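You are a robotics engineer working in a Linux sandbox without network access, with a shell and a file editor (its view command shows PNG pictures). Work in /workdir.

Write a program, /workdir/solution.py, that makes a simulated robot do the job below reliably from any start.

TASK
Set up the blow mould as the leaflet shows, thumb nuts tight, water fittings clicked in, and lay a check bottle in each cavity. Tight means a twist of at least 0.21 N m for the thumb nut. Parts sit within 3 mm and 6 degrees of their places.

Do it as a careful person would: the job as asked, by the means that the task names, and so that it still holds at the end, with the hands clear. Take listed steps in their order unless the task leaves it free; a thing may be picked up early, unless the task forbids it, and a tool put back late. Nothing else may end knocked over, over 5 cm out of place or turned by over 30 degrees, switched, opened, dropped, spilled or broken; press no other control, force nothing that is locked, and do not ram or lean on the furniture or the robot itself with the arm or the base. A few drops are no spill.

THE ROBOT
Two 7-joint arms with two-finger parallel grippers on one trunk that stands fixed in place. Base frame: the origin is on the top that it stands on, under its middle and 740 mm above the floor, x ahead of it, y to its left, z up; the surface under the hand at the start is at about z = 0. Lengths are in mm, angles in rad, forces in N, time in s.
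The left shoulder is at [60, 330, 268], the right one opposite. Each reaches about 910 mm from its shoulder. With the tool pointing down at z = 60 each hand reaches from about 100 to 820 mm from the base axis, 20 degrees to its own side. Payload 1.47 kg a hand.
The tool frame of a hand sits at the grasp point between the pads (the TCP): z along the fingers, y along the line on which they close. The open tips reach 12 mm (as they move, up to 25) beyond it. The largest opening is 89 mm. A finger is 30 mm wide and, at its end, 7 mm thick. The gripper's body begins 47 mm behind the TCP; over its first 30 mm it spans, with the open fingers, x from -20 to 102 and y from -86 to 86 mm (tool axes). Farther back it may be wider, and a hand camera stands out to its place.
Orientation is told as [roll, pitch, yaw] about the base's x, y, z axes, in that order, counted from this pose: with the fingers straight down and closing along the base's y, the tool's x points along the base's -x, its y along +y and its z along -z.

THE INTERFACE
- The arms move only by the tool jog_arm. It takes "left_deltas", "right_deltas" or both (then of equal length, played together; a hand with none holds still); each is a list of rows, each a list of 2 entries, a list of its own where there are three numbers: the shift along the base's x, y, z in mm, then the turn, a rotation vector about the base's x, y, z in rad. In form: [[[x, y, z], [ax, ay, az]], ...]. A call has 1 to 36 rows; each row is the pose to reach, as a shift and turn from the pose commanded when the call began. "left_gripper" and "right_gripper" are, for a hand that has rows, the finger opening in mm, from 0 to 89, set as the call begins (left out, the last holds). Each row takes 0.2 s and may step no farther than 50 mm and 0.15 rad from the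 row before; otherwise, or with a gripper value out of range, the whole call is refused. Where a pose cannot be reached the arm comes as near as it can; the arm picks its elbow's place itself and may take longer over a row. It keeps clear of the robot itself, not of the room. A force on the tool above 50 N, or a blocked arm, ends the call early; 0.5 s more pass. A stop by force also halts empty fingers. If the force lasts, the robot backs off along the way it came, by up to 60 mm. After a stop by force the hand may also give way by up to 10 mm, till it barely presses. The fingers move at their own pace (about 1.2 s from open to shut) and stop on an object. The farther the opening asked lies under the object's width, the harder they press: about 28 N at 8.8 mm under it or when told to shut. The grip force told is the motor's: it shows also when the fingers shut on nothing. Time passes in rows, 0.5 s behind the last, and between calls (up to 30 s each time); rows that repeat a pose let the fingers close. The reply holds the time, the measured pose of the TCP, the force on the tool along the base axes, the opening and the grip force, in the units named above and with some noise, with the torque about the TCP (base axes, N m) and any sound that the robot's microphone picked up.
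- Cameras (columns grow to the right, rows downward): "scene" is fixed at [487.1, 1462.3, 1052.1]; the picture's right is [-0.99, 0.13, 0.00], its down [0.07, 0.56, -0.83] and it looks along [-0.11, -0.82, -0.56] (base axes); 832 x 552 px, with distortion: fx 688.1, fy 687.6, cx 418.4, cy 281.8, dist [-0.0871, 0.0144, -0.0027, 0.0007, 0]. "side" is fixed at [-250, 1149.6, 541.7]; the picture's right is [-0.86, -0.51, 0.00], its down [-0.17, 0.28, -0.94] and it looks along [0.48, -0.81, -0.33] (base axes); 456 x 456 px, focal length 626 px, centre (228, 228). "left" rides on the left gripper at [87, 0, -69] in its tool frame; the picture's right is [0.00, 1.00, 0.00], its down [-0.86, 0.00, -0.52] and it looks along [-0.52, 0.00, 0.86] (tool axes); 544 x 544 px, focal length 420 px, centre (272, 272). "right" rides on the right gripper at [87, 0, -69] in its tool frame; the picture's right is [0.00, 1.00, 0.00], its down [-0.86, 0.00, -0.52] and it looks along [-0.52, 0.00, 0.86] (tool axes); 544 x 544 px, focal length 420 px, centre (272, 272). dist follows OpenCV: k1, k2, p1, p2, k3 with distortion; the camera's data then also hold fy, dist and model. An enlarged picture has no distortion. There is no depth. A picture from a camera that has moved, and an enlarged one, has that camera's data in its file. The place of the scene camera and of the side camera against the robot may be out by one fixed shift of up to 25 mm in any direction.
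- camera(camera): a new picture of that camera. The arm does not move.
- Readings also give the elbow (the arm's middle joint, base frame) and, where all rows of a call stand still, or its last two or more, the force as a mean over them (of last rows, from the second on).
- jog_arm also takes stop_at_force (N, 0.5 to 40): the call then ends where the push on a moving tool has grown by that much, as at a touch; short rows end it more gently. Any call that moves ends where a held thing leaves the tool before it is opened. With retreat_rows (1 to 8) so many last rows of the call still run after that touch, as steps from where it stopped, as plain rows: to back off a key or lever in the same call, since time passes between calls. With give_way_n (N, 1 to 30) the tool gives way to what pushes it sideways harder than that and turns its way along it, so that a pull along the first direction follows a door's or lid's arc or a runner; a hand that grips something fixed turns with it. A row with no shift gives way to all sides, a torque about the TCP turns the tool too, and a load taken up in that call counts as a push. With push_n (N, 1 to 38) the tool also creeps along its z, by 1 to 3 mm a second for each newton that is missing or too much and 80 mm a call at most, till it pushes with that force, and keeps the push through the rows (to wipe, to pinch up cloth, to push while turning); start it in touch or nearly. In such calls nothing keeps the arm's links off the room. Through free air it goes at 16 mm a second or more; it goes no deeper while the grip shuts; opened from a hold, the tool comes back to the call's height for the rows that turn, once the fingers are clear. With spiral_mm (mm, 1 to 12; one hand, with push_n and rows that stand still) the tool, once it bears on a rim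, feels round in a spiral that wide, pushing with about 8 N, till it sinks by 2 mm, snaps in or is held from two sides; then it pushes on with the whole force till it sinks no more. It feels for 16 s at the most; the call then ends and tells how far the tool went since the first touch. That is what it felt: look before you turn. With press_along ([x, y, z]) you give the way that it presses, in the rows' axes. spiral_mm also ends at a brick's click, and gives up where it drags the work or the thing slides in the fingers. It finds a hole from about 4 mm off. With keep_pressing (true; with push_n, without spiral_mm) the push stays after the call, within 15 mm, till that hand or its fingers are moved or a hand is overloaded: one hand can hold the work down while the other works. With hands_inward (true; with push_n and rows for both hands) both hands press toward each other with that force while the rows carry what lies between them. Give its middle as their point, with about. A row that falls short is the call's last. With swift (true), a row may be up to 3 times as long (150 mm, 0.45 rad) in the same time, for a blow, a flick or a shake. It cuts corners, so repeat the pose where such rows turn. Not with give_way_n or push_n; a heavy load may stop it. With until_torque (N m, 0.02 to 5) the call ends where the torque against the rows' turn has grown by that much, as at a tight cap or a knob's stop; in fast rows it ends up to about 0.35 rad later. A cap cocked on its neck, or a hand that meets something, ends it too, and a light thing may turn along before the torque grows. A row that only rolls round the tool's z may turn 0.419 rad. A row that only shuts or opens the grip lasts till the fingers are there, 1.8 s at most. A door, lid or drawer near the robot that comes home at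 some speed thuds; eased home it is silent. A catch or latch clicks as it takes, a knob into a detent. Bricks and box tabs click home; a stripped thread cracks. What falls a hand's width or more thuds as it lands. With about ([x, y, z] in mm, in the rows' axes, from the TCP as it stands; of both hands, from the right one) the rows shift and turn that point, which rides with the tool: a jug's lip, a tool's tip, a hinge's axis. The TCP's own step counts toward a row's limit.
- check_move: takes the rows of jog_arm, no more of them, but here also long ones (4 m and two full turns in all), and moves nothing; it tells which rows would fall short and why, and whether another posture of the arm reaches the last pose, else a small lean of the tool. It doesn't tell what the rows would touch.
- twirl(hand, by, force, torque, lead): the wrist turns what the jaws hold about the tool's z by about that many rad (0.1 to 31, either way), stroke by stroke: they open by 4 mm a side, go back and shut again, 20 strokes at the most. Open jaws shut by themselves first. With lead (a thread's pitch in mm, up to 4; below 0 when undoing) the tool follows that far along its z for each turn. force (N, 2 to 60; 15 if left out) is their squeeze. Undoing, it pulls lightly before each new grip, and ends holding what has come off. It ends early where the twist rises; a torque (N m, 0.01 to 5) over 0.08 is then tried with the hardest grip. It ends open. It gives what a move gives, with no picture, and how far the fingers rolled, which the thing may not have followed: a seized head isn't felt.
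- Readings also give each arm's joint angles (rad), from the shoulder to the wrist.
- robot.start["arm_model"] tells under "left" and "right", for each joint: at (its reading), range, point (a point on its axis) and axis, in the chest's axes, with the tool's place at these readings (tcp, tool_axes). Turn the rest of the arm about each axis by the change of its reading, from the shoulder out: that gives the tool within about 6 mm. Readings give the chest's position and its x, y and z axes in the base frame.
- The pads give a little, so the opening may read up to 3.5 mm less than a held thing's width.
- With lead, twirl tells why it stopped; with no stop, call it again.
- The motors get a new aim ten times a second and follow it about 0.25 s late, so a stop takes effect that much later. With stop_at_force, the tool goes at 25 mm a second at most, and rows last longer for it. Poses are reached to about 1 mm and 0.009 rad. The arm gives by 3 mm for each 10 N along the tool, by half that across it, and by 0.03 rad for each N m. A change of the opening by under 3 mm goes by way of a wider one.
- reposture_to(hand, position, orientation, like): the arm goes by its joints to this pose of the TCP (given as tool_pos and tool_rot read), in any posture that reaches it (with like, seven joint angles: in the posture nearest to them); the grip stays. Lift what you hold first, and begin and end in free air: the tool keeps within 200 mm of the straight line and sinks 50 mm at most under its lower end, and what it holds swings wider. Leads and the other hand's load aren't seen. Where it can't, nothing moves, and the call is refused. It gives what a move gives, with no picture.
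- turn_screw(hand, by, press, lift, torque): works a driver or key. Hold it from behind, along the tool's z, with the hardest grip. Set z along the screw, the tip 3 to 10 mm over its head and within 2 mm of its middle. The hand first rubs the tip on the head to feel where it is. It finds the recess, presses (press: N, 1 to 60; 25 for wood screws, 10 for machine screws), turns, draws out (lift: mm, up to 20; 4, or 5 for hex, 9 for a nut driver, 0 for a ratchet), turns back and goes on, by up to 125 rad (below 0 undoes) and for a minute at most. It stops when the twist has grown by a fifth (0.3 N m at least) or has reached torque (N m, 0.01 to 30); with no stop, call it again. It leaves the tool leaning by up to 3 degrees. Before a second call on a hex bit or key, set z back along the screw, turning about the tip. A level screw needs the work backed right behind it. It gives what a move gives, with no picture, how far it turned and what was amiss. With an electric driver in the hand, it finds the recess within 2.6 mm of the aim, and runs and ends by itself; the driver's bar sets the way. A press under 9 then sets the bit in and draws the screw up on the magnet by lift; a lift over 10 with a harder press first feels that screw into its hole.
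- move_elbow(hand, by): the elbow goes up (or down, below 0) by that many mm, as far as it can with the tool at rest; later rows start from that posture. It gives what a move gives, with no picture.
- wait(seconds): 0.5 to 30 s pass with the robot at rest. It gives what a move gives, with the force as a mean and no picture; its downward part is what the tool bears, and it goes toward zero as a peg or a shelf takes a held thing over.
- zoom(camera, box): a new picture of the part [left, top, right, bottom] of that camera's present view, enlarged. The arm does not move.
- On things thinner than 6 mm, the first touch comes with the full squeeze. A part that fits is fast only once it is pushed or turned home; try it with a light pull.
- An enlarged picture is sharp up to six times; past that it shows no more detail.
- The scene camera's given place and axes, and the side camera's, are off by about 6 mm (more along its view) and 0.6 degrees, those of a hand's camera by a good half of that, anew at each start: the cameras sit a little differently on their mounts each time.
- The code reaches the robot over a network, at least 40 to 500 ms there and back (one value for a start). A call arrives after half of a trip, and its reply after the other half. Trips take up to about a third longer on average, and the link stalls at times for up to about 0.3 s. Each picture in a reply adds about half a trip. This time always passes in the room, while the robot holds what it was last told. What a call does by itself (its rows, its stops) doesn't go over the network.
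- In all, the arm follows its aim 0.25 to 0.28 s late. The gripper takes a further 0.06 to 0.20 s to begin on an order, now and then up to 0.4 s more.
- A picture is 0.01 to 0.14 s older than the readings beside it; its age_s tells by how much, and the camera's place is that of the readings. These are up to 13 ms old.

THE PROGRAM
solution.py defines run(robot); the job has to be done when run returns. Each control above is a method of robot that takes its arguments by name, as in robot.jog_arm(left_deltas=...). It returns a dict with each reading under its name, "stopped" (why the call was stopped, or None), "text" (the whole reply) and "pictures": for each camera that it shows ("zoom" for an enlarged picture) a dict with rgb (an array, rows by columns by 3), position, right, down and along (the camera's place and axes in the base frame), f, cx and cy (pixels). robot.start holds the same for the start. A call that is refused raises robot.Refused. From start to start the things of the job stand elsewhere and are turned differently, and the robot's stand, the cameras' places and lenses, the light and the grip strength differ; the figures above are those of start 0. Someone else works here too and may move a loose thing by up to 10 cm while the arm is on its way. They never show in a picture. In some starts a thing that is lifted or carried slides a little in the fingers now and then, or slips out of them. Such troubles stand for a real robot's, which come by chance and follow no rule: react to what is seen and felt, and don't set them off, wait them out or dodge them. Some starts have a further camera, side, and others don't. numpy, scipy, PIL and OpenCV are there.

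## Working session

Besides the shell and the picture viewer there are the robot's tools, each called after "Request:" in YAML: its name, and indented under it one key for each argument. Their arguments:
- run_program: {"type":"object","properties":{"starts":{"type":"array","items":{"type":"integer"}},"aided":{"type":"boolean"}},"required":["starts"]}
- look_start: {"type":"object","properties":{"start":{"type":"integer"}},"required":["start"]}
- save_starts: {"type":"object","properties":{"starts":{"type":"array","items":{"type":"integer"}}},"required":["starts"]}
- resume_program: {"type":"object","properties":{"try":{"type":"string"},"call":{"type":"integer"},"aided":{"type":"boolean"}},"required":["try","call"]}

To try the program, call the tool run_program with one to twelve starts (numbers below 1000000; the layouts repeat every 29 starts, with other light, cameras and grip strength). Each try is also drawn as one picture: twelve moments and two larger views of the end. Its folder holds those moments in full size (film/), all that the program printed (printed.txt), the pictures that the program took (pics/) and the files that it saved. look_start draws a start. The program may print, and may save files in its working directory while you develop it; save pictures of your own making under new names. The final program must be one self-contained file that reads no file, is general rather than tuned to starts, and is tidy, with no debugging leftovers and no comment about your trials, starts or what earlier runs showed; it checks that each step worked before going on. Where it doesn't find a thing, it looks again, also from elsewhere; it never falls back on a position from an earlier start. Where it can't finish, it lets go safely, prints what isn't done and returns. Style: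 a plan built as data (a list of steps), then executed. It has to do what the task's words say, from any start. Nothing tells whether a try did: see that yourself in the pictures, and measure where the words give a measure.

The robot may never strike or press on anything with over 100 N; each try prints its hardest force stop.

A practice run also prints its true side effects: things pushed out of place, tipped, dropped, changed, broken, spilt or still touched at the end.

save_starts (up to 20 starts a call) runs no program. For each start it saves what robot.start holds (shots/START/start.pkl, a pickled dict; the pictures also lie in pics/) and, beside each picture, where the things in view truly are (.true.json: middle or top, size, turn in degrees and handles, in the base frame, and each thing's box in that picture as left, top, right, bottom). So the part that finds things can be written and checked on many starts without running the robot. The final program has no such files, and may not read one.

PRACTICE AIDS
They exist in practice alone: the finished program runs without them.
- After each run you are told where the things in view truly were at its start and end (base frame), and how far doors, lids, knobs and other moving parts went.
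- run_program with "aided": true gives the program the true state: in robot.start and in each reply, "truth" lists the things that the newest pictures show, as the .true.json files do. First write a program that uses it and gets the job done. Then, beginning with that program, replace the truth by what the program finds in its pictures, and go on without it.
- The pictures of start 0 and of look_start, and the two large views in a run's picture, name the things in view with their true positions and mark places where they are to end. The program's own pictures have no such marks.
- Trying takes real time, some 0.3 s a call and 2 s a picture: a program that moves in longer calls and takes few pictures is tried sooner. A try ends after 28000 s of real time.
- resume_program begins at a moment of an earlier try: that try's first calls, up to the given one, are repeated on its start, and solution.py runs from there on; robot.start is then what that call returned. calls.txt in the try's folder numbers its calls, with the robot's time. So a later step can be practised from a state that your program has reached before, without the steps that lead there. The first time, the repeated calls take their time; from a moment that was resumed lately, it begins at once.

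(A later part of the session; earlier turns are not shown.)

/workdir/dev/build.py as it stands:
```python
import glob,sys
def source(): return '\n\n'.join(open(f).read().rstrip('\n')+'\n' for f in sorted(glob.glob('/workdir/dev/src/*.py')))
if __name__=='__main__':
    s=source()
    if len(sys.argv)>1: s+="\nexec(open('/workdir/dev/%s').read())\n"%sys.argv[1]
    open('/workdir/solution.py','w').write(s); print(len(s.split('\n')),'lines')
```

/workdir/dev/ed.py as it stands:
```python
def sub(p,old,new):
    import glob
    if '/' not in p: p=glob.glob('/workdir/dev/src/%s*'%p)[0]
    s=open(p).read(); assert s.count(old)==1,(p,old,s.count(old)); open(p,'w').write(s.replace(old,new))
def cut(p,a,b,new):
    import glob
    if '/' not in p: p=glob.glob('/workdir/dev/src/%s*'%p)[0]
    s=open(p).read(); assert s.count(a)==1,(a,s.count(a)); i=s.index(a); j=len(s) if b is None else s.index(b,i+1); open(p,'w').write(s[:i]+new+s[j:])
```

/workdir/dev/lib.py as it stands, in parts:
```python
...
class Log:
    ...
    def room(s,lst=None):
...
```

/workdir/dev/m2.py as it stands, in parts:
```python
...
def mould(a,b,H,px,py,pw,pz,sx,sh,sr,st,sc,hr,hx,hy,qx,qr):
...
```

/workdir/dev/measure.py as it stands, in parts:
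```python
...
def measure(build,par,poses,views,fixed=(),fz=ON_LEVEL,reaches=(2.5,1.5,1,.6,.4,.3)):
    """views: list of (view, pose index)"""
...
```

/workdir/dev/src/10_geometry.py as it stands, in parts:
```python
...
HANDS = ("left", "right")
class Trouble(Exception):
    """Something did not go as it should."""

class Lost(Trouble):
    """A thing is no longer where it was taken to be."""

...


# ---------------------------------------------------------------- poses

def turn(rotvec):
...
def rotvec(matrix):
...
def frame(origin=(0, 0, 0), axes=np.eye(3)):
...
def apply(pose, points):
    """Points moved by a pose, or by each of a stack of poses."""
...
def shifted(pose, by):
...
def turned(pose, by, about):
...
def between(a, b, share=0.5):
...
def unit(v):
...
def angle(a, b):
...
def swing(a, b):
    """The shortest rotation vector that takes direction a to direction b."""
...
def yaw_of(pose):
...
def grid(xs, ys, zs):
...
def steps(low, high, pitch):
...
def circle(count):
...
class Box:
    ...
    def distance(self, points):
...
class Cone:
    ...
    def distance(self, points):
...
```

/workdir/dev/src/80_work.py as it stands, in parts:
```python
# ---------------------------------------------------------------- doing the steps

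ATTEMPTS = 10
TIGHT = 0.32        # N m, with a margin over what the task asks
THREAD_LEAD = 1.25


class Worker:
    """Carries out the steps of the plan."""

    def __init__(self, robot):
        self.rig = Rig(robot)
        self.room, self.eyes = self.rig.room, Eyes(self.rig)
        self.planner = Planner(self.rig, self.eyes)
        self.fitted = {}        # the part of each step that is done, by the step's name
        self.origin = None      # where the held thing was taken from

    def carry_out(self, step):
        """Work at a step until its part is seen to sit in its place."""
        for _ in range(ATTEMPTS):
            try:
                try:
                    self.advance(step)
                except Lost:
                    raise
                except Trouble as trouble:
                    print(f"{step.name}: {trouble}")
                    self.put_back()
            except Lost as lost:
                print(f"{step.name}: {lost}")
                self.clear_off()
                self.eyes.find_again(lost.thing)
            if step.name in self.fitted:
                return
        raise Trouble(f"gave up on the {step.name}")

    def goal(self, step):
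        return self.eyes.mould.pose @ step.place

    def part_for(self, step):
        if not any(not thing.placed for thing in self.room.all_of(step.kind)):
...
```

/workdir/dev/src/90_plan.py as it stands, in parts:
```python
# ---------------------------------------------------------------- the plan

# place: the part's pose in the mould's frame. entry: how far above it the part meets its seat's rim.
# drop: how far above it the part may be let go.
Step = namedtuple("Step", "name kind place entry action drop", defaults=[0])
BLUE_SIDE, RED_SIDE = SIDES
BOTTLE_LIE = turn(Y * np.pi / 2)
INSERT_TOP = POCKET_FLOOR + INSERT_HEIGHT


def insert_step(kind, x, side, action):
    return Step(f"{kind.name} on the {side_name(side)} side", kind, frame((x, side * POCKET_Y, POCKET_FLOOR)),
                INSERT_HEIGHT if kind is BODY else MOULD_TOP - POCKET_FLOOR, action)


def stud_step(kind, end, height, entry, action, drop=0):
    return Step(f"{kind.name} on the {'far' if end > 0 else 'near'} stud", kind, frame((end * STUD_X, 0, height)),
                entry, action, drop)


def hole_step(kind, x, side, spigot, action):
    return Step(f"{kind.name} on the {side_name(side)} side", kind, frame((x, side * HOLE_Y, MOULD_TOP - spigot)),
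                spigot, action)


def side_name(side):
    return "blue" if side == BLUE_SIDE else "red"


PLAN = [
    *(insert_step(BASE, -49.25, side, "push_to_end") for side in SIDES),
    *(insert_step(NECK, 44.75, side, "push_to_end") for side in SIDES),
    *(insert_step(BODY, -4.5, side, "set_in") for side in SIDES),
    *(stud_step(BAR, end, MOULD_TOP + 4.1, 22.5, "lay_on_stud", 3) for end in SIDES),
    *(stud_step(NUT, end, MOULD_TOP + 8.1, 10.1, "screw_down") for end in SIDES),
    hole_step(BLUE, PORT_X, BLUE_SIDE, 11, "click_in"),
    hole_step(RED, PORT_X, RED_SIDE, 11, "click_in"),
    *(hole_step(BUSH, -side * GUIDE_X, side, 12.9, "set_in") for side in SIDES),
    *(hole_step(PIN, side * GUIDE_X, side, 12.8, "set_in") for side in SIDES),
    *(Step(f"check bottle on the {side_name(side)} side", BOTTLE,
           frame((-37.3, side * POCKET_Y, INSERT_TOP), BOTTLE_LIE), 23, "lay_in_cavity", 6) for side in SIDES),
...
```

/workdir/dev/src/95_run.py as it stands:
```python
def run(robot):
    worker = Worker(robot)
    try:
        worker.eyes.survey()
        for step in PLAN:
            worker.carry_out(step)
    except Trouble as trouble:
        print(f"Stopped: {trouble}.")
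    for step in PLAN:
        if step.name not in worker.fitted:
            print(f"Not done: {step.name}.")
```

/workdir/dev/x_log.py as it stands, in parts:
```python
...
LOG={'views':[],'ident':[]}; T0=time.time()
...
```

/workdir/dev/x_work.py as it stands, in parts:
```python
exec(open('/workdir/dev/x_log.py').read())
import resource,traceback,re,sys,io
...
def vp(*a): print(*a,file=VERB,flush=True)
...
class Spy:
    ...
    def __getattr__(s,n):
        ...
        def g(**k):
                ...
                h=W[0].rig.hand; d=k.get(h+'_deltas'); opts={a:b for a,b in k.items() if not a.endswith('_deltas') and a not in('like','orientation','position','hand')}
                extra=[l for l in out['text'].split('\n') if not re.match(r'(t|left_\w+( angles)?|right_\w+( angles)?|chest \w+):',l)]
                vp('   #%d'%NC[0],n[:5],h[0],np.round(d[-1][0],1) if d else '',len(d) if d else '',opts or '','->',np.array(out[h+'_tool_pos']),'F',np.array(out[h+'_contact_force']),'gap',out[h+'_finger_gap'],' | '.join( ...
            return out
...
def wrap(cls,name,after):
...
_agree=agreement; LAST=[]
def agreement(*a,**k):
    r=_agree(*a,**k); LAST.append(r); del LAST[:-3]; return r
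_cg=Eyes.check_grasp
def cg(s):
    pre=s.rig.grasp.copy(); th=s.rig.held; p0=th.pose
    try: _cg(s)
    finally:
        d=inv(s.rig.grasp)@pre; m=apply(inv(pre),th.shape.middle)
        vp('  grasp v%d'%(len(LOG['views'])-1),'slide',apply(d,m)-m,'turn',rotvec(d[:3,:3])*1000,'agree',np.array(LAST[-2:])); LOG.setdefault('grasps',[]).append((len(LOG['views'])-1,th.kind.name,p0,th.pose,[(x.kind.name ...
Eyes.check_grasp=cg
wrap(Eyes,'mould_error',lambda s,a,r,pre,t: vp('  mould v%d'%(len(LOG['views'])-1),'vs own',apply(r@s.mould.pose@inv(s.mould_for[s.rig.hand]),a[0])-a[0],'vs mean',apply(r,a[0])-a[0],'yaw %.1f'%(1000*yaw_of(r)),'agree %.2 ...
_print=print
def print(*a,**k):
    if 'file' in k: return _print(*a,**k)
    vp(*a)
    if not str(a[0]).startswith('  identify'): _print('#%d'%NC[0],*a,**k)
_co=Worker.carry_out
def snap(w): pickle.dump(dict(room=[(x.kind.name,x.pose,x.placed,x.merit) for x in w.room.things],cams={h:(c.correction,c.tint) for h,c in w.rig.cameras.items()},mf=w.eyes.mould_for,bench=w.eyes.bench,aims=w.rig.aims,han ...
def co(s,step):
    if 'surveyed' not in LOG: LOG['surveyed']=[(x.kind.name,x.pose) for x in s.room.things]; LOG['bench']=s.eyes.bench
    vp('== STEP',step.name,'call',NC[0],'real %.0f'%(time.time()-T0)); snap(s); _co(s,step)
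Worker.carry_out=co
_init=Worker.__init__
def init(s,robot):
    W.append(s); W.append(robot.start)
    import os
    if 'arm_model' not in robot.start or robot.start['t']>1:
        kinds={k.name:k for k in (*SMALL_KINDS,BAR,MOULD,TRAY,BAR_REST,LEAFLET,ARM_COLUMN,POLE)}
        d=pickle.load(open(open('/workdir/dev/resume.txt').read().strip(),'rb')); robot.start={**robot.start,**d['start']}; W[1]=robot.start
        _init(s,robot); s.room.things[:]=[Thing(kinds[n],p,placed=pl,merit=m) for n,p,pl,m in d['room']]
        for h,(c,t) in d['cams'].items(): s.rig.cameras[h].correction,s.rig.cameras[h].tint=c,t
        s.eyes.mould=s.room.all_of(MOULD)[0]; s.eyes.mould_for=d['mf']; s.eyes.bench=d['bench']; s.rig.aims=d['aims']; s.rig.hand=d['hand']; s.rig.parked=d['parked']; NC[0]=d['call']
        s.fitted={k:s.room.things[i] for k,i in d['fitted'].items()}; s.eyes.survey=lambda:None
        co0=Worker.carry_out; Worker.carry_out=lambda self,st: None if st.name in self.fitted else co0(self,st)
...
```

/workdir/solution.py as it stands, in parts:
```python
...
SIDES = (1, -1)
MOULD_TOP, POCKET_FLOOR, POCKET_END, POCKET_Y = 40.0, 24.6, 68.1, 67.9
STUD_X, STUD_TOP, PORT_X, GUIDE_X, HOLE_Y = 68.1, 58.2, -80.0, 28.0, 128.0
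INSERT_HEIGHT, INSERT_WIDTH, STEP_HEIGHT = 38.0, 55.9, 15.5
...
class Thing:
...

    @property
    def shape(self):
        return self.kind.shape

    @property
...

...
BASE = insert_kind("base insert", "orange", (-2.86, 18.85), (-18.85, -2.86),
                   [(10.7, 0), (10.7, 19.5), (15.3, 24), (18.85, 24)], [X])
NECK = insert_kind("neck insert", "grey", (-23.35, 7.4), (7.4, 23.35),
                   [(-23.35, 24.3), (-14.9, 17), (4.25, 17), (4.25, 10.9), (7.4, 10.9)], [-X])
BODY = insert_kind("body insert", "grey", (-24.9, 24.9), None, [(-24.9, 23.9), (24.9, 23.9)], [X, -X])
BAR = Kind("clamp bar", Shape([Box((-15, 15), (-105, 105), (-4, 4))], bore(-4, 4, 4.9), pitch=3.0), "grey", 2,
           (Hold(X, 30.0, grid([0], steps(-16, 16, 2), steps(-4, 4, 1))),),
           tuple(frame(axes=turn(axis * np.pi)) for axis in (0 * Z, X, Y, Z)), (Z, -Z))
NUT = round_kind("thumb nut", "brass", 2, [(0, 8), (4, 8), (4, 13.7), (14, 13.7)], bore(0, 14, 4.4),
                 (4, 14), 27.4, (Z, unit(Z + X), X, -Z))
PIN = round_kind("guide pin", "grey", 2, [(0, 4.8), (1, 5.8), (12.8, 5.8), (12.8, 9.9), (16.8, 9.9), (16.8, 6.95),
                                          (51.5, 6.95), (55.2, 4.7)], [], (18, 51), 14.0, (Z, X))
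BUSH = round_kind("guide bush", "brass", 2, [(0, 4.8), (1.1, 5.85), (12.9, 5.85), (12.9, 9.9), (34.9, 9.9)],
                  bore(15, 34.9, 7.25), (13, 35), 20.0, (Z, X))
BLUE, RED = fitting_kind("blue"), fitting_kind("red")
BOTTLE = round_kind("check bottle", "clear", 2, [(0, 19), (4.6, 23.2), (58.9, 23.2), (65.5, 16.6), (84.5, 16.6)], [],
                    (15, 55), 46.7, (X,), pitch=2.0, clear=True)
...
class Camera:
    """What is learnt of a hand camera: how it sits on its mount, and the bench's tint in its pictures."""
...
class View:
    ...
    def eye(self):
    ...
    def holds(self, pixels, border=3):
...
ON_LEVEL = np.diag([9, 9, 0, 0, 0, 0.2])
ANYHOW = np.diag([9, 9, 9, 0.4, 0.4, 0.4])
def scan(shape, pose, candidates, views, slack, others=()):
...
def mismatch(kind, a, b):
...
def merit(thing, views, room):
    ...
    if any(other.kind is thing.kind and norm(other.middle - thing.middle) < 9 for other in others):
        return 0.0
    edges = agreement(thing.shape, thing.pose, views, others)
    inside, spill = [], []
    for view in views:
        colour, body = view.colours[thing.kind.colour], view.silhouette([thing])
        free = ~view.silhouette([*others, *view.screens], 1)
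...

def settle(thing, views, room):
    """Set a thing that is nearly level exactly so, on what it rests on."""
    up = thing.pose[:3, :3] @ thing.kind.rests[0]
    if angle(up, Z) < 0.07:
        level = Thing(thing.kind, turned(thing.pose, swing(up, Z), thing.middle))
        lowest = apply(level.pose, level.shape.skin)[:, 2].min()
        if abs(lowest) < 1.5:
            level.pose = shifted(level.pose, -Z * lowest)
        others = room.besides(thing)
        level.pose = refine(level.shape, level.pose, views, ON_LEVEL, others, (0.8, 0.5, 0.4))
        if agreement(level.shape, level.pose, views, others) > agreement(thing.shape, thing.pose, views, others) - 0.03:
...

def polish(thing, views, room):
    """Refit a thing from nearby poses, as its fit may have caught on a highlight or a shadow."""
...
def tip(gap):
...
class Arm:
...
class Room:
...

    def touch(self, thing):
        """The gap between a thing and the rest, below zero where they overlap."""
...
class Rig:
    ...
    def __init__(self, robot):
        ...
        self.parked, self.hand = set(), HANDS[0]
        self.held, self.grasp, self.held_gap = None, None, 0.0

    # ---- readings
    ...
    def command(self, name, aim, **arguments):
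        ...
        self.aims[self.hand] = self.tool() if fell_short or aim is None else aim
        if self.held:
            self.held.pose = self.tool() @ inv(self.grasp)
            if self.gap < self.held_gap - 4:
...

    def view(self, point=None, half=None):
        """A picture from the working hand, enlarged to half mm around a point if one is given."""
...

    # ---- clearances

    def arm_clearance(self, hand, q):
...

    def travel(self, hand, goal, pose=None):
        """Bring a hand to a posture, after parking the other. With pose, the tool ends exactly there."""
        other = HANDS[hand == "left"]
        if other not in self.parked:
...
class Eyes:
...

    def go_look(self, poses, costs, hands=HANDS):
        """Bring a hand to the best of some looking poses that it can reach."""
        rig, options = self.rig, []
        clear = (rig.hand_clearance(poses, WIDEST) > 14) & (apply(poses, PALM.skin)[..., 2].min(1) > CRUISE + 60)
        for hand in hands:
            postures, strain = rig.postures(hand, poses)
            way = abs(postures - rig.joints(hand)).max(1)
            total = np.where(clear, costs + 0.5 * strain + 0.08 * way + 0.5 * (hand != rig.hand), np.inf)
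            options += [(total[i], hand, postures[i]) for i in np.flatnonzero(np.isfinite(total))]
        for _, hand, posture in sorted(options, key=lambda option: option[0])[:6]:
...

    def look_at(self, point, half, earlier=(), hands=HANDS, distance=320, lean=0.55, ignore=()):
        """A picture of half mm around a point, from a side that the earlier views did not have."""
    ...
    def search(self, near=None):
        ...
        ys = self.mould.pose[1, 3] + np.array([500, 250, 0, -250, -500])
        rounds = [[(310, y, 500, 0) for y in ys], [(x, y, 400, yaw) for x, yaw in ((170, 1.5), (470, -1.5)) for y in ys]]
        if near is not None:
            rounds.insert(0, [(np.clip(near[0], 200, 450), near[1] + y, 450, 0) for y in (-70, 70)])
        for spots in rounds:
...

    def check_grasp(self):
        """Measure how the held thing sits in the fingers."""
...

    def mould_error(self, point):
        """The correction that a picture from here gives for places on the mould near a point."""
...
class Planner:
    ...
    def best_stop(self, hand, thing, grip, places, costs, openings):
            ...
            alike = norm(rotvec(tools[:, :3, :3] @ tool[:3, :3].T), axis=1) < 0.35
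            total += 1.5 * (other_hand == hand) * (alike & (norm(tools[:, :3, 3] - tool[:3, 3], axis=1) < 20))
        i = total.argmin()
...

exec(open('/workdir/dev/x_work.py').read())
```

```bash
cd /workdir; cp -r dev/src dev/src_023; python3 - <<'E'
import sys; sys.path.insert(0,'dev')
from ed import *
cut('10','class Lost(Trouble):','# ---------------------------------------------------------------- poses','')
# ---- rig
sub('50','''        self.held, self.grasp, self.held_gap = None, None, 0.0
''','''        self.held, self.grasp, self.held_gap, self.has_snapped = None, None, 0.0, False
''')
sub('50','''    @property
    def force(self):
        return np.array(self.reading[f"{self.hand}_contact_force"])
''','''    @property
    def is_gripping(self):
        return self.gap > 3 and self.reading[f"{self.hand}_finger_force"] > 8
''')
cut('50','''        if self.held:
            self.held.pose = self.tool() @ inv(self.grasp)''','    def view(self','''        self.has_snapped |= "snap" in self.reading["text"]
        if self.held:
            self.held.pose = self.tool() @ inv(self.grasp)
            if self.gap < self.held_gap - 4:
                thing, self.held = self.held, None
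                raise Trouble(f"the {thing.kind.name} slipped out of the fingers")
        return self.reading

    def rows(self, poses):
        return {f"{self.hand}_deltas": [[(pose - self.aim)[:3, 3].tolist(),
                                         rotvec(pose[:3, :3] @ self.aim[:3, :3].T).tolist()] for pose in poses]}

    def line_to(self, pose, pace):
        shift, spin = (pose - self.aim)[:3, 3], rotvec(pose[:3, :3] @ self.aim[:3, :3].T)
        count = int(np.clip(np.ceil(max(norm(shift) / pace, norm(spin) / 0.12)), 1, 36))
        return [between(self.aim, pose, k / count) for k in range(1, count + 1)]

    def jog(self, poses, **options):
        return self.command("jog_arm", poses[-1], **self.rows(poses), **options)

    def glide(self, pose, pace=25.0, **options):
        """Move in a straight line by pace mm a row. Tells whether the move ran to its end."""
        start, way = self.aim, (pose - self.aim)[:3, 3]
        reply = self.jog(self.line_to(pose, pace), **options)
        if "on the row's line" in reply["text"]:
            self.aims[self.hand] = between(start, pose, (self.tool() - start)[:3, 3] @ way / (way @ way + 1e-9))
        return not reply["stopped"] and "out of reach" not in reply["text"]

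    def can_glide(self, pose):
        return "fall short" not in self.robot.check_move(**self.rows(self.line_to(pose, 25)))["text"]

    def lean(self, shift):
        """Shift the aim a little, and give the force on the tool once it stands."""
        return np.array(self.jog([shifted(self.aim, shift)] * 4)[f"{self.hand}_mean force"])

    def roll(self, by, about):
        """Turn the hand, clockwise from above, about the vertical through a point."""
        self.jog([turned(self.aim, -Z * t, about) for t in np.sign(by) * steps(0, abs(by), 0.14)])

    def roll_room(self):
        """How far the wrist can turn clockwise."""
        arm = self.arms[self.hand]
        return arm.limits[6, 1] - self.joints()[6] * (arm.axes[6] @ arm.tool[:3, 2])

    def feel_round(self):
        """Search in a spiral for the way down."""
        self.command("jog_arm", None, **self.rows([self.aim] * 2), push_n=9, spiral_mm=3.5, press_along=[0, 0, -1])

    def jaws(self, gap):
        self.jog([self.aim], **{f"{self.hand}_gripper": float(np.clip(gap, 0, WIDEST))})

    def take(self, thing, grip):
        """Note that the jaws have shut on a thing, and so have centred and squared it."""
        slide = (inv(thing.pose @ grip) @ self.tool())[:3, 3] * (1, 0, 1)
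        self.held, self.grasp, self.held_gap, self.has_snapped = thing, grip @ frame(slide), self.gap, False

''')
sub('50','''    # ---- clearances
''','''    # ---- short moves

    def approach(self, pose, way, last, force=4.0):
        """Come to a pose against a direction, carefully over the last mm. Tells whether nothing was in the way."""
        if not self.glide(shifted(pose, way * last), 5, stop_at_force=force):
            return False
        offset = self.trim()
        self.glide(shifted(pose, offset), 2.5, stop_at_force=force)
        return norm((self.tool() - pose)[:3, 3]) < 2.5

    def trim(self):
        """Aim off by part of the error with which the tool stands. Gives that offset."""
        offset = 0.6 * (self.aim - self.tool())[:3, 3]
        if norm(offset) < 0.3:
            return 0 * offset
        self.glide(shifted(self.aim, offset))
        return offset

    def rise(self):
        """Draw the hand, with what it holds, up to where it can travel."""
        for _ in range(4):
            lowest, way = apply(self.tool(), self.load())[:, 2].min(), way_out(self.aim)
            if lowest > CRUISE - 3:
                return
            if not self.glide(shifted(self.aim, way * (CRUISE - lowest) / way[2]), 5, stop_at_force=15):
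                break
        raise Trouble("the hand does not come up freely")

    def is_caught(self):
        """Whether the held thing withstands a light pull."""
        self.glide(self.tool())
        caught = any(self.lean(1.3 * Z)[2] < -3.5 for _ in range(5))
        self.glide(self.tool())
        return caught

    # ---- clearances
''')
sub('50','''    def travel(self, hand, goal, pose=None):
        """Bring a hand to a posture, after parking the other. With pose, the tool ends exactly there."""
''','''    def reach(self, poses, costs, hands=HANDS):
        """Bring a hand to the best of some poses that it can get to."""
        options = []
        for hand in hands:
            postures, strain = self.postures(hand, poses)
            total = costs + 0.5 * strain + 0.08 * abs(postures - self.joints(hand)).max(1) + 0.5 * (hand != self.hand)
            options += [(total[i], hand, postures[i], poses[i]) for i in np.flatnonzero(np.isfinite(total))]
        for _, hand, posture, pose in sorted(options, key=lambda option: option[0])[:6]:
            with contextlib.suppress(Trouble):
                return self.travel(hand, posture, pose)
        raise Trouble("no hand gets there")

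    def travel(self, hand, goal, pose):
        """Bring a hand to a posture, with its tool at a pose, after parking the other."""
''')
sub('50','''    def touch(self, thing):''','''    def lift_to_stand(self, thing):
        """How far a level thing must be raised to stand on what is under it; 0 if nothing is near."""
        skin = apply(thing.pose, thing.shape.skin)
        foot, lifts = skin[skin[:, 2] < skin[:, 2].min() + 0.3], steps(-3, 3, 0.1)
        foot = 0.8 * foot + 0.2 * foot.mean(0)
        ignore = [thing, *(other for other in self.things if other.kind.berth)]
        sunk = self.distance(foot + lifts[:, None, None] * Z, ignore).min(1) < -0.05
        return lifts[sunk.argmin()] if sunk[0] and not sunk[-1] else 0.0

    def touch(self, thing):''')
# ---- search
cut('35','def settle(','def polish(','''def settle(thing, views, room):
    """Set a thing that is nearly level exactly so, on what it rests on."""
    up = thing.pose[:3, :3] @ thing.kind.rests[0]
    if angle(up, Z) < 0.07:
        thing.pose = turned(thing.pose, swing(up, Z), thing.middle)
        standing = shifted(thing.pose, Z * room.lift_to_stand(thing))
        thing.pose = refine(thing.shape, standing, views, ON_LEVEL, room.besides(thing), (1.6, 1.0, 0.6, 0.4))


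''')
sub('35','''        return 0.0
    edges =''','''        return 0.0
    if thing.kind is BOTTLE and any(norm(apply(body.pose, Z * INSERT_HEIGHT) - thing.middle) < 14
                                    for body in room.all_of(BODY) if body.placed):
        return 0.0      # an empty cavity has the same outline
    edges =''')
# ---- look
cut('60','    def go_look(','    def look_at(','''    def go_look(self, poses, costs, hands=HANDS):
        """Bring a hand to the best of some looking poses, and open its fingers out of the picture."""
        rig = self.rig
        clear = (rig.hand_clearance(poses, WIDEST) > 14) & (apply(poses, PALM.skin)[..., 2].min(1) > CRUISE + 60)
        rig.reach(poses, np.where(clear, costs, np.inf), hands)
        if rig.gap < WIDEST - 3:
            rig.jaws(WIDEST)

''')
cut('60','    def check_grasp(','    def mould_error(','''    def measure(self, thing, views=()):
        """Fit a thing, near where it is taken to be, to pictures from two sides. Gives how well they agree."""
        views, others = list(views), self.room.besides(thing)
        while len(views) < 2:
            views.append(self.look_at(thing.middle, thing.shape.radius + 14, views,
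                                      [self.rig.hand] if views else HANDS, distance=240, ignore=[thing]))
        fits = [refine(thing.shape, shifted(thing.pose, Z * lift), views, ANYHOW, others) for lift in (0, 4, 9)]
        scores = [agreement(thing.shape, pose, views, others, 0.5) - 0.03 * (i > 0) for i, pose in enumerate(fits)]
        thing.pose = fits[np.argmax(scores)]
        return max(scores)

    def check_grasp(self):
        """Measure how the held thing sits in the fingers.

        A slide along the line of sight hardly shows, so it is believed only on strong evidence.
        """
        rig, thing, shape = self.rig, self.rig.held, self.rig.held.shape
        view, others = rig.view(thing.middle, shape.radius + 14), self.room.besides(thing)
        gripped, closing = view.tool @ inv(rig.grasp), view.tool[:3, 1]
        middle, pads = apply(gripped, shape.middle), apply(view.tool, Z * (tip(rig.gap) - 6))
        ray = unit(np.cross(closing, np.cross(middle - view.eye, closing)))
        axes = np.column_stack([np.cross(closing, ray), closing, ray])
        slides = grid(steps(-14, 14, 0.7), [0], (-6, 0, 6)) @ axes.T
        near = np.vstack([shifted(np.tile(turned(gripped, closing * t, pads), (len(slides), 1, 1)), slides)
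                          for t in steps(-0.3, 0.3, 0.06)])
        scanned = scan(shape, gripped, near, [view], 0.6, others)
        scanned = shifted(scanned, ray * ((middle - apply(scanned, shape.middle)) @ ray))
        freedom = np.kron(np.eye(2), axes) @ np.diag([1.0, 0.3, 0, 0.004, 0.05, 0.004])
        fits = []
        for pose in (gripped, *(shifted(scanned, ray * depth) for depth in steps(-8, 8, 2))):
            pose = refine(shape, pose, [view], freedom, others, (1.6, 1.0, 0.6, 0.4, 0.3))
            across, _, along = abs((apply(pose, shape.middle) - middle) @ axes)
            doubt = 0.04 * bool(fits) + 0.005 * across + along * (0.035 if across < 1.5 else 0.01)
            fits.append((agreement(shape, pose, [view], others) - doubt, pose))
        score, pose = max(fits, key=lambda fit: fit[0])
        if score < 0.35:
            raise Trouble(f"the {thing.kind.name} does not sit in the fingers as it should")
        rig.grasp = inv(pose) @ view.tool
        thing.pose = rig.tool() @ inv(rig.grasp)

''')
sub('60','''        rounds = [[(310, y, 500, 0) for y in ys], [(x, y, 400, yaw) for x, yaw in ((170, 1.5), (470, -1.5)) for y in ys]]
''','''        rounds = [[(310, y, 500, 0) for y in ys],
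                  [(x, y, 400, yaw) for x, yaw in ((170, 1.5), (470, -1.5)) for y in ys]]
''')
sub('70','total += 1.5 * (other_hand == hand)','total += 2.5 * (other_hand == hand)')
open('dev/src/80_work.py','w').write('''# ---------------------------------------------------------------- doing the steps

ATTEMPTS = 12
TOLERANCE = (2.6, 0.09)     # mm and rad, a little under what the task allows
TIGHT = 0.32                # N m, with a margin over what the task asks
THREAD_LEAD = 1.25
BOTTLE_RADIUS = 23.2


class Worker:
    """Carries out the steps of the plan."""

    def __init__(self, robot):
        self.rig = Rig(robot)
        self.room, self.eyes = self.rig.room, Eyes(self.rig)
        self.planner = Planner(self.rig, self.eyes)
        self.fitted = {}        # the part of each step that is done, by the step's name
        self.fastened = set()   # the names of the steps whose parts were felt to be fast
        self.origin = None      # where the held thing was taken from

    def carry_out(self, step):
        """Work at a step until its part is found to sit in its place."""
        for _ in range(ATTEMPTS):
            thing = self.part_for(step)
            try:
                if not self.is_done(step, thing):
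                    self.advance(step, thing)
            except Trouble as trouble:
                print(f"{step.name}: {trouble}.")
                self.recover(step, thing)
                continue
            if self.is_done(step, thing):
                thing.placed, self.fitted[step.name] = True, thing
                return
        raise Trouble(f"gave up on the {step.name}")

    def review(self, step):
        """See that a step's part has stayed in its place, and take the step up again if it has not."""
        thing = self.fitted[step.name]
        if not self.is_found_in_place(step, thing):
            thing.placed = False
            del self.fitted[step.name]
            self.recover(step, thing)
            self.carry_out(step)

    def goal(self, step, hand=None):
        """A step's place, by one arm's own measure if a hand is given."""
        return self.eyes.mould_for.get(hand, self.eyes.mould.pose) @ step.place

    def sits(self, step, thing):
        return np.less(mismatch(step.kind, thing.pose, self.goal(step, self.rig.hand)), TOLERANCE).all()

    def is_done(self, step, thing):
        return self.sits(step, thing) and (not step.fasten or step.name in self.fastened)

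    def is_on_seat(self, step, thing):
        local = inv(self.goal(step)) @ thing.pose
        return norm(local[:2, 3]) < 3.5 and local[2, 3] < step.entry + 1 and local[2, 2] > 0.96

    def part_for(self, step):
        if all(thing.placed for thing in self.room.all_of(step.kind)):
            self.eyes.search()
        loose = [thing for thing in self.room.all_of(step.kind) if not thing.placed]
        if not loose:
            raise Trouble(f"no {step.kind.name} is to be found")
        return min(loose, key=lambda thing: norm((thing.pose - self.goal(step))[:3, 3]))

    def advance(self, step, thing):
        """Bring a step's part to its place, or at least to where it is easier to take."""
        ends = shifted(self.goal(step), Z * step.drop) @ np.array(step.kind.likes)
        move = self.planner.direct(thing, ends, axial=step.kind is NUT)
        if move is None:
            self.rearrange(thing)
            return
        self.fastened.discard(step.name)
        self.take_hold(thing, move)
        if not (step.fasten and self.is_on_seat(step, thing) and self.rig.is_caught()):
            self.carry(move)
            step.bring(self, step, shifted(move.end.place, -Z * step.drop))
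        if step.fasten:
            step.fasten(self, step)
            self.fastened.add(step.name)
        self.let_go(move.end.opening)
        if not self.is_found_in_place(step, thing, from_here=True):
            raise Trouble(f"the {thing.kind.name} is not found in its place")

    def recover(self, step, thing):
        """Free the hand after some trouble, and find the step's part again."""
        if self.rig.held:
            with contextlib.suppress(Trouble):
                self.put_back()
        self.stand_down()
        if not (thing.kind is BOTTLE and not thing.rechecked and self.feel_for_bottle(step, thing)):
            self.eyes.find_again(thing)

    # ---- checking

    def is_found_in_place(self, step, thing, from_here=False):
        if thing.kind is BOTTLE:
            return self.feel_for_bottle(step, thing) and self.sits(step, thing)
        thing.pose = self.goal(step, self.rig.hand)
        views = [self.rig.view(thing.middle, thing.shape.radius + 14)] if from_here else []
        return self.eyes.measure(thing, views) > 0.45 and self.sits(step, thing)

    def feel_for_bottle(self, step, thing):
        """A bottle hardly shows in its cavity, so touch its top. Tells whether it lies there, and notes how high."""
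        rig = self.rig
        top = apply(self.goal(step), Z * 32) + Z * BOTTLE_RADIUS
        poses = np.array([frame(top + Z * (45 + tip(0)), turn(Z * yaw) @ HAND_DOWN) for yaw in circle(8)])
        rig.reach(poses, np.zeros(len(poses)))
        rig.jaws(0)
        above = rig.aim
        if rig.glide(shifted(above, -Z * 30), 4, stop_at_force=2.5):
            rig.glide(shifted(above, -Z * 51), 1, stop_at_force=2.5)
        excess = rig.tool()[2, 3] - tip(0) - top[2]
        rig.glide(above, 10)
        if -3.5 < excess < 13:
            thing.pose = shifted(self.goal(step, rig.hand), Z * excess)
        return -3.5 < excess < 13

    # ---- taking and leaving

    def take_hold(self, thing, move):
        rig, start, grip = self.rig, move.start, move.grip
        self.planner.failed.append((move.hand, start.place @ grip.pose))
        rig.travel(move.hand, start.posture, hover_over(start.place @ grip.pose, start.place, thing.kind))
        rig.jaws(start.opening)
        seen = self.eyes.sight(thing, 8)
        if seen.merit < 0.45 and not thing.rechecked:
            self.planner.failed.pop()
            raise Trouble(f"the {thing.kind.name} is not where it was")
        place = seen.pose @ inv(thing.pose) @ start.place if seen.merit > 0.45 else start.place
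        thing.pose, tool = place, place @ grip.pose
        if rig.hand_clearance(tool[None], start.opening, [thing])[0] < -0.5 or not rig.can_glide(tool):
            raise Trouble(f"the hand does not get at the {thing.kind.name}")
        if not rig.approach(tool, way_out(tool), 16):
            raise Trouble(f"the hand met something on its way to the {thing.kind.name}")
        rig.jaws(0)
        if not -3.5 < rig.gap - grip.width < 2:
            rig.jaws(start.opening)
            raise Trouble(f"the {thing.kind.name} was not gripped squarely")
        self.planner.failed.pop()
        self.origin = start._replace(place=place)
        rig.take(thing, grip.pose)

    def carry(self, move):
        rig, end = self.rig, move.end
        rig.rise()
        rig.travel(move.hand, end.posture, hover_over(end.place @ move.grip.pose, end.place, rig.held.kind))

    def set_down(self, stop):
        tool = shifted(stop.place, -Z) @ self.rig.grasp
        self.rig.approach(tool, way_out(tool), 10, force=2.5)
        self.let_go(stop.opening)

    def let_go(self, opening):
        self.rig.held = None
        self.rig.jaws(opening)
        self.rig.rise()

    def rearrange(self, thing):
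        """Set a thing down where and how it is easier to take."""
        move = self.planner.by_way_of_bench(thing)
        self.take_hold(thing, move)
        self.carry(move)
        self.eyes.check_grasp()
        self.set_down(move.end)
        self.eyes.find_again(thing)

    def put_back(self):
        """Return what the hand holds to where it was taken from."""
        rig, origin = self.rig, self.origin
        rig.rise()
        rig.travel(rig.hand, origin.posture, hover_over(origin.place @ rig.grasp, origin.place, rig.held.kind))
        self.set_down(origin)

    def stand_down(self):
        """Lower what the hand still holds until it bears, let go of it and draw the hand clear."""
        rig = self.rig
        rig.held = None
        with contextlib.suppress(Trouble):
            if rig.is_gripping:
                rig.glide(rig.tool())
                rig.glide(shifted(rig.aim, -Z * rig.aim[2, 3]), 4, stop_at_force=3)
                rig.jaws(rig.gap + 10)
            rig.rise()

    # ---- bringing a part onto its seat

    def insert(self, step, place, leads=(), depth=0.0, force=4.0):
        """Lower the held part by way of some offsets to depth mm above its place, feeling for the seat at need."""
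        rig, thing, hover = self.rig, self.rig.held, self.rig.aim
        for _ in range(3):
            self.eyes.check_grasp()
            seat = self.eyes.mould_error(apply(place, thing.shape.middle)) @ place
            lowest = shifted(seat, Z * max(depth, step.drop)) @ rig.grasp
            if rig.hand_clearance(lowest[None], rig.gap, [thing])[0] < -1:
                raise Trouble(f"the {thing.kind.name} has slid too far in the fingers")
            way = [shifted(seat, offset) @ rig.grasp for offset in leads or [Z * (step.entry + 3)]]
            if all(rig.glide(tool, 4, stop_at_force=force) for tool in way):
                rig.trim()
                excess = thing.pose[2, 3] - seat[2, 3] - depth
                rig.glide(shifted(rig.aim, -Z * (excess + 0.7)), 1.5, stop_at_force=force)
                if thing.pose[2, 3] - seat[2, 3] - depth > 1.5:
                    rig.feel_round()
                if thing.pose[2, 3] - seat[2, 3] - depth < 2.5:
                    return
            rig.glide(shifted(rig.aim, Z * (hover[2, 3] - rig.aim[2, 3])), 8)
        raise Trouble(f"the {thing.kind.name} does not go in")

    def push_to_end(self, step, place):
        """Lower an insert a little short of its end of the pocket, and slide it up to that end."""
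        rig, outward = self.rig, self.eyes.mould.pose[:3, 0] * np.sign(step.place[0, 3])
        self.insert(step, shifted(place, -4 * outward), depth=2.5)
        rig.glide(shifted(rig.aim, 5.5 * outward), 1, stop_at_force=7)
        rig.glide(shifted(rig.aim, -Z * 3), 1, stop_at_force=5)

    def lay_on_stud(self, step, place):
        """Bring a bar down beside the inserts' blocks, and in over its stud."""
        aside, over_stud = 3 * self.eyes.mould.pose[:3, 0] * np.sign(step.place[0, 3]), STUD_TOP - MOULD_TOP + 2
        self.insert(step, place, [Z * (step.entry + 5) + aside, Z * over_stud + aside, Z * over_stud], depth=1)

    def start_thread(self, step, place):
        """Set a nut on its stud, and turn it under a light push until it holds."""
        rig, nut = self.rig, self.rig.held
        for _ in range(2):
            self.insert(step, place, depth=7.4, force=3)
            if rig.roll_room() < 2.7:
                rig.roll(rig.roll_room() - 2.7, nut.middle)
            any(rig.lean(-0.8 * Z)[2] > 3 for _ in range(5))
            rig.roll(2.5, nut.middle)
            if rig.is_caught():
                return
            rig.rise()
        raise Trouble("the thumb nut does not take the thread")

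    def set_in_port(self, step, place):
        self.insert(step, place, depth=6)

    def lay_in_cavity(self, step, place):
        """Bring a bottle's bottom up to the base insert while its mouth is still above the neck's lip, and lower it."""
        rig, along, bottle = self.rig, self.eyes.mould.pose[:3, 0], self.rig.held
        self.insert(step, shifted(place, 3 * along), depth=16, force=2.5)
        rig.glide(shifted(rig.aim, -8 * along), 0.8, stop_at_force=2.5)
        rig.glide(shifted(rig.tool(), 1.3 * along))
        rig.glide(shifted(rig.aim, Z * (place[2, 3] + step.drop - 2 - bottle.pose[2, 3])), 1, stop_at_force=2.5)

    # ---- making a part fast

    def tighten(self, step):
        """Take a centred grip on a nut that is on its thread, and turn it until it is tight."""
        rig, nut = self.rig, self.rig.held
        rig.held = None
        rig.jaws(rig.gap + 9)
        axis = self.goal(step, rig.hand)[:3, 3] * (1, 1, 0)
        upright = turned(rig.aim, swing(rig.aim[:3, 2], -Z), axis)[:3, :3]
        rig.glide(frame(axis + Z * (nut.pose[2, 3] + 5 + tip(nut.kind.holds[0].width)), upright), 2, stop_at_force=5)
        for _ in range(6):
            stop = rig.command("twirl", None, hand=rig.hand, by=20, lead=THREAD_LEAD, torque=TIGHT)["stopped"]
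            if stop and "torque asked for" in stop:
                return
            if stop:
                break
        raise Trouble(f"the thumb nut does not get tight ({stop})")

    def click_in(self, step):
        """Press a fitting home, giving way sideways, and try it with a light pull."""
        rig, force = self.rig, np.zeros(3)
        for _ in range(14):
            force = rig.lean(0.2 * force * (1, 1, 0) - 1.5 * Z)
            if force[2] > (10 if rig.has_snapped else 25):
                break
        if not rig.is_caught():
            raise Trouble(f"the {step.kind.name} does not click in")
''')
open('dev/src/90_plan.py','w').write('''# ---------------------------------------------------------------- the plan

# place: the part's pose in the mould's frame. entry: how far above it the part meets its seat's rim.
# bring, fasten: how it gets there and how it is made fast. drop: how far above its place it may be let go.
Step = namedtuple("Step", "name kind place entry bring fasten drop", defaults=[Worker.insert, None, 0])
BLUE_SIDE, RED_SIDE = SIDES
SIDE_NAMES = {BLUE_SIDE: "on the blue side", RED_SIDE: "on the red side"}
STUD_NAMES = {1: "on the far stud", -1: "on the near stud"}


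def in_pocket(kind, x, side, **how):
    return Step(f"{kind.name} {SIDE_NAMES[side]}", kind, frame((x, side * POCKET_Y, POCKET_FLOOR)), **how)


def on_stud(kind, end, height, **how):
    return Step(f"{kind.name} {STUD_NAMES[end]}", kind, frame((end * STUD_X, 0, MOULD_TOP + height)), **how)


def in_hole(kind, x, side, spigot, **how):
    return Step(f"{kind.name} {SIDE_NAMES[side]}", kind, frame((x, side * HOLE_Y, MOULD_TOP - spigot)), spigot, **how)


def in_cavity(kind, x, side, **how):
    place = frame((x, side * POCKET_Y, POCKET_FLOOR + INSERT_HEIGHT - 0.7), turn(Y * np.pi / 2))
    return Step(f"{kind.name} {SIDE_NAMES[side]}", kind, place, **how)


PLAN = [
    *(in_pocket(BASE, -49.25, side, entry=15.4, bring=Worker.push_to_end) for side in SIDES),
    *(in_pocket(NECK, 44.75, side, entry=15.4, bring=Worker.push_to_end) for side in SIDES),
    *(in_pocket(BODY, -4.5, side, entry=INSERT_HEIGHT) for side in SIDES),
    *(on_stud(BAR, end, 4.1, entry=22.5, bring=Worker.lay_on_stud, drop=3) for end in SIDES),
    *(on_stud(NUT, end, 8.1, entry=10.1, bring=Worker.start_thread, fasten=Worker.tighten) for end in SIDES),
    in_hole(BLUE, PORT_X, BLUE_SIDE, 11, bring=Worker.set_in_port, fasten=Worker.click_in),
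    in_hole(RED, PORT_X, RED_SIDE, 11, bring=Worker.set_in_port, fasten=Worker.click_in),
    *(in_hole(BUSH, -side * GUIDE_X, side, 12.9) for side in SIDES),
    *(in_hole(PIN, side * GUIDE_X, side, 12.8) for side in SIDES),
    *(in_cavity(BOTTLE, -37.2, side, entry=24, bring=Worker.lay_in_cavity, drop=6.7) for side in SIDES),
]
UNCLAMPED = [step for step in PLAN if step.kind in (BLUE, RED, BUSH, PIN, BOTTLE)]
''')
open('dev/src/95_run.py','w').write('''def run(robot):
    worker = Worker(robot)
    try:
        worker.eyes.survey()
        for step in PLAN:
            worker.carry_out(step)
        for step in UNCLAMPED:
            worker.review(step)
    except Trouble as trouble:
        print(f"Stopped: {trouble}.")
    finally:
        worker.stand_down()
        for step in PLAN:
            if step.name not in worker.fitted:
                print(f"Not done: {step.name}.")
''')
# dev hooks
sub('dev/x_log.py',"(c.correction,c.tint)","(c.mount,c.correction,c.tint)")
sub('dev/x_work.py',"cams={h:(c.correction,c.tint) for","cams={h:(c.mount,c.correction,c.tint) for")
sub('dev/x_work.py',"""        _init(s,robot); s.room.things[:]""","""        robot.start['pictures']={h:dict(position=[0,0,0],right=X,down=Y,along=Z) for h in HANDS}
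        _init(s,robot); s.room.things[:]""")
sub('dev/x_work.py',"for h,(c,t) in d['cams'].items(): s.rig.cameras[h].correction,s.rig.cameras[h].tint=c,t","for h,c in d['cams'].items(): s.rig.cameras[h]=Camera(*c)")
sub('dev/x_work.py',"s.eyes.survey=lambda:None","s.eyes.survey=lambda:None; s.fastened=set(s.fitted)")
sub('dev/x_work.py',"""extra=[l for l in out['text'].split('\\n') if not re.match(r'(t|left_\\w+( angles)?|right_\\w+( angles)?|chest \\w+):',l)]""",
"""extra=[l.replace('the force on the tool changed by as much as was asked; the commanded pose now lies on the row\\'s line, as far along as the tool got','touch') for l in out['text'].split('\\n') if l.strip() and 'joints allow' not in l and not l.startswith(HANDS[h=='left']+'_') and not re.match(r'(t|left_\\w+( angles)?|right_\\w+( angles)?|chest \\w+):',l)]""")
cut('dev/x_work.py',"_cg=Eyes.check_grasp","wrap(Eyes,'mould_error'",'''_cg=Eyes.check_grasp
def true_near(th):
    c=[t for t in TRUTH.get('now') or [] if t.get('name')==th.kind.name and 'centre' in t]
    if not c: return None
    return min(c,key=lambda t:norm(np.array(t['centre'])-th.middle))
def cg(s):
    pre=s.rig.grasp.copy(); th=s.rig.held; room=[(x.kind.name,x.pose) for x in s.room.besides(th)]
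    try: _cg(s)
    finally:
        tool=LOG['views'][-1]['tool']; d=inv(s.rig.grasp)@pre; m=apply(inv(pre),th.shape.middle); t=true_near(th)
        tr='' if not t else 'true slide %s tilt %s'%(apply(inv(tool),t['centre'])-m,t.get('tilt'))
        p1=tool@inv(s.rig.grasp)
        vp('  grasp v%d'%(len(LOG['views'])-1),th.kind.name,'slide',apply(d,m)-m,'turn',(rotvec(d[:3,:3])*1000).round(),'agree %.2f'%_agree(th.shape,p1,[LASTV[0]],s.room.besides(th)),tr); LOG.setdefault('grasps',[]).append((len(LOG['views'])-1,th.kind.name,tool@inv(pre),p1,room))
Eyes.check_grasp=cg
LASTV=[None]; _v2=Rig.view
def v2(s,*a,**k): LASTV[0]=_v2(s,*a,**k); return LASTV[0]
Rig.view=v2
_ms=Eyes.measure
def ms(s,th,views=()):
    p0=th.pose; r=_ms(s,th,views); t=true_near(th); m0=apply(p0,th.shape.middle)
    vp('  measure v%d'%(len(LOG['views'])-1),th.kind.name,'off',th.middle-m0,'turn %.3f'%mismatch(th.kind,th.pose,p0)[1],'merit %.2f'%r,'' if not t else 'true off %s tilt %s'%(t['centre']-m0,t.get('tilt')))
    LOG.setdefault('sights',[]).append((len(LOG['views'])-1,th.kind.name,p0,th.pose,[(x.kind.name,x.pose) for x in s.room.besides(th)])); return r
Eyes.measure=ms
wrap(Worker,'feel_for_bottle',lambda s,a,r,pre,t: vp('  feel',r,'excess %.1f'%(a[1].pose[2,3]-s.goal(a[0])[2,3])))
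''')
E
cat dev/src/10_geometry.py | sed -n 20,30p; python3 dev/build.py x_work.py; python3 -m pyflakes solution.py 2>/dev/null | head; awk 'length>120{print FILENAME": "FNR}' dev/src/*.py; python3 - <<'E'
import pickle
s=pickle.load(open('/workdir/shots/0/start.pkl','rb')); print(s.keys(), s['pictures'].keys())
E
grep -o "'[a-z_]*mean force'" runs/0*/printed.txt | sort | uniq -c | head -3
```

```text
X, Y, Z = np.eye(3)
HANDS = ("left", "right")


class Trouble(Exception):
    """Something did not go as it should."""


# ---------------------------------------------------------------- poses

def turn(rotvec):
2058 lines
dict_keys(['stopped', 'text', 't', 'left_tool_pos', 'left_tool_rot', 'left_contact_force', 'left_wrist_torque', 'left_finger_gap', 'left_finger_force', 'left_joint angles', 'left_elbow', 'right_tool_pos', 'right_tool_rot', 'right_contact_force', 'right_wrist_torque', 'right_finger_gap', 'right_finger_force', 'right_joint angles', 'right_elbow', 'chest position', 'chest axes', 'pictures', 'arm_model']) dict_keys(['scene', 'right', 'left', 'side'])
```

```bash
cd /workdir; cat > dev/x_t.py <<'E'
def run(robot):
    rig=Rig(robot)
    for h in HANDS:
        rig.hand=h
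        print(rig.jog([shifted(rig.aim,Z)]*4).keys())
        print(h,'room',rig.roll_room(),rig.joints()[6],yaw_of(rig.tool()))
        rig.roll(0.5,rig.aim[:3,3]+3*X)
        print(h,'room',rig.roll_room(),rig.joints()[6],yaw_of(rig.tool()),rig.lean(Z),(rig.tool()-rig.aim)[:3,3])
    print(robot.camera(camera='left').keys())
E
python3 dev/build.py x_t.py
```

```text
2058 lines
```

Request:
run_program:
  starts: [0]
  aided: true

```text
start 0: the program ran to its end; ended at 10 s after 7 calls; force stops 0; side effects: none; picture: runs/024_start0/film.png
truly, at the start (base frame, mm): base insert middle [375.0, 320.0, 19.0], turned -179.0 degrees; base insert middle [265.0, 438.0, 19.0], turned 93.0 degrees; body insert middle [122.0, 65.0, 19.0], turned -82.0 degrees; body insert middle [127.0, 200.0, 19.0], turned -66.0 degrees; neck insert middle [235.0, 290.0, 19.0], turned 119.0 degrees; neck insert middle [474.0, 439.0, 19.0], turned 177.0 degrees; clamp bar middle [449.0, 101.0, 16.0], turned -87.0 degrees; guide pin middle [132.0, -72.0, 28.0], turned 15.0 degrees; guide bush middle [395.0, -116.0, 18.0], turned 48.0 degrees; check bottle middle [383.0, -221.0, 42.0], turned -90.0 degrees; clamp bar middle [513.0, 104.0, 16.0], turned -87.0 degrees; guide pin middle [424.0, -398.0, 28.0], turned 158.0 degrees; guide bush middle [467.0, -364.0, 18.0], turned -88.0 degrees; check bottle middle [383.0, -301.0, 42.0], turned -90.0 degrees; blue water fitting middle [467.0, -73.0, 18.0], turned 152.0 degrees; thumb nut middle [133.0, -208.0, 7.0], turned -129.0 degrees
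truly, at the end (base frame, mm): base insert middle [375.0, 320.0, 19.0], turned -179.0 degrees; base insert middle [265.0, 438.0, 19.0], turned 93.0 degrees; body insert middle [122.0, 65.0, 19.0], turned -82.0 degrees; body insert middle [127.0, 200.0, 19.0], turned -66.0 degrees; neck insert middle [235.0, 290.0, 19.0], turned 119.0 degrees; neck insert middle [474.0, 439.0, 19.0], turned 177.0 degrees; clamp bar middle [449.0, 101.0, 16.0], turned -87.0 degrees; guide pin middle [132.0, -72.0, 28.0], turned 15.0 degrees; guide bush middle [395.0, -116.0, 18.0], turned 48.0 degrees; check bottle middle [383.0, -221.0, 42.0], turned -90.0 degrees; clamp bar middle [513.0, 104.0, 16.0], turned -87.0 degrees; guide pin middle [424.0, -398.0, 28.0], turned 158.0 degrees; guide bush middle [467.0, -364.0, 18.0], turned -88.0 degrees; check bottle middle [383.0, -301.0, 42.0], turned -90.0 degrees; blue water fitting middle [467.0, -73.0, 18.0], turned 152.0 degrees; thumb nut middle [133.0, -208.0, 7.0], turned -129.0 degrees
dict_keys(['stopped', 'text', 't', 'left_tool_pos', 'left_tool_rot', 'left_contact_force', 'left_mean force', 'left_wrist_torque', 'left_finger_gap', 'left_finger_force', 'left_joint angles', 'left_elbow', 'right_tool_pos', 'right_tool_rot', 'right_contact_force', 'right_mean force', 'right_wrist_torque', 'right_finger_gap', 'right_finger_force', 'right_joint angles', 'right_elbow', "left joints allow a turn about the tool's z of", 'chest position', 'chest axes', 'truth', 'pictures'])
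left room 0.6453300000000022 -2.409 3.141592653589793
left room 0.19733000000000178 -2.857 2.6405926535897932 [ 0.03  0.02 -0.27] [-0.26725231  0.16172338  0.        ]
dict_keys(['stopped', 'text', 't', 'left_tool_pos', 'left_tool_rot', 'left_contact_force', 'left_mean force', 'left_wrist_torque', 'left_finger_gap', 'left_finger_force', 'left_joint angles', 'left_elbow', 'right_tool_pos', 'right_tool_rot', 'right_contact_force', 'right_mean force', 'right_wrist_torque', 'right_finger_gap', 'right_finger_force', 'right_joint angles', 'right_elbow', "right joints allow a turn about the tool's z of", 'chest position', 'chest axes', 'truth', 'pictures'])
right room 5.471329999999762 -2.417 3.141592653589793
right room 5.035329999999805 -1.981 2.6445926535897932 [ 0.03  0.36 -0.33] [ 0.03274769  0.26172338 -0.1       ]
dict_keys(['stopped', 'text', 'taken', 'truth', 'pictures'])
```

```bash
cd /workdir; python3 dev/build.py x_work.py
```

```text
2058 lines
```

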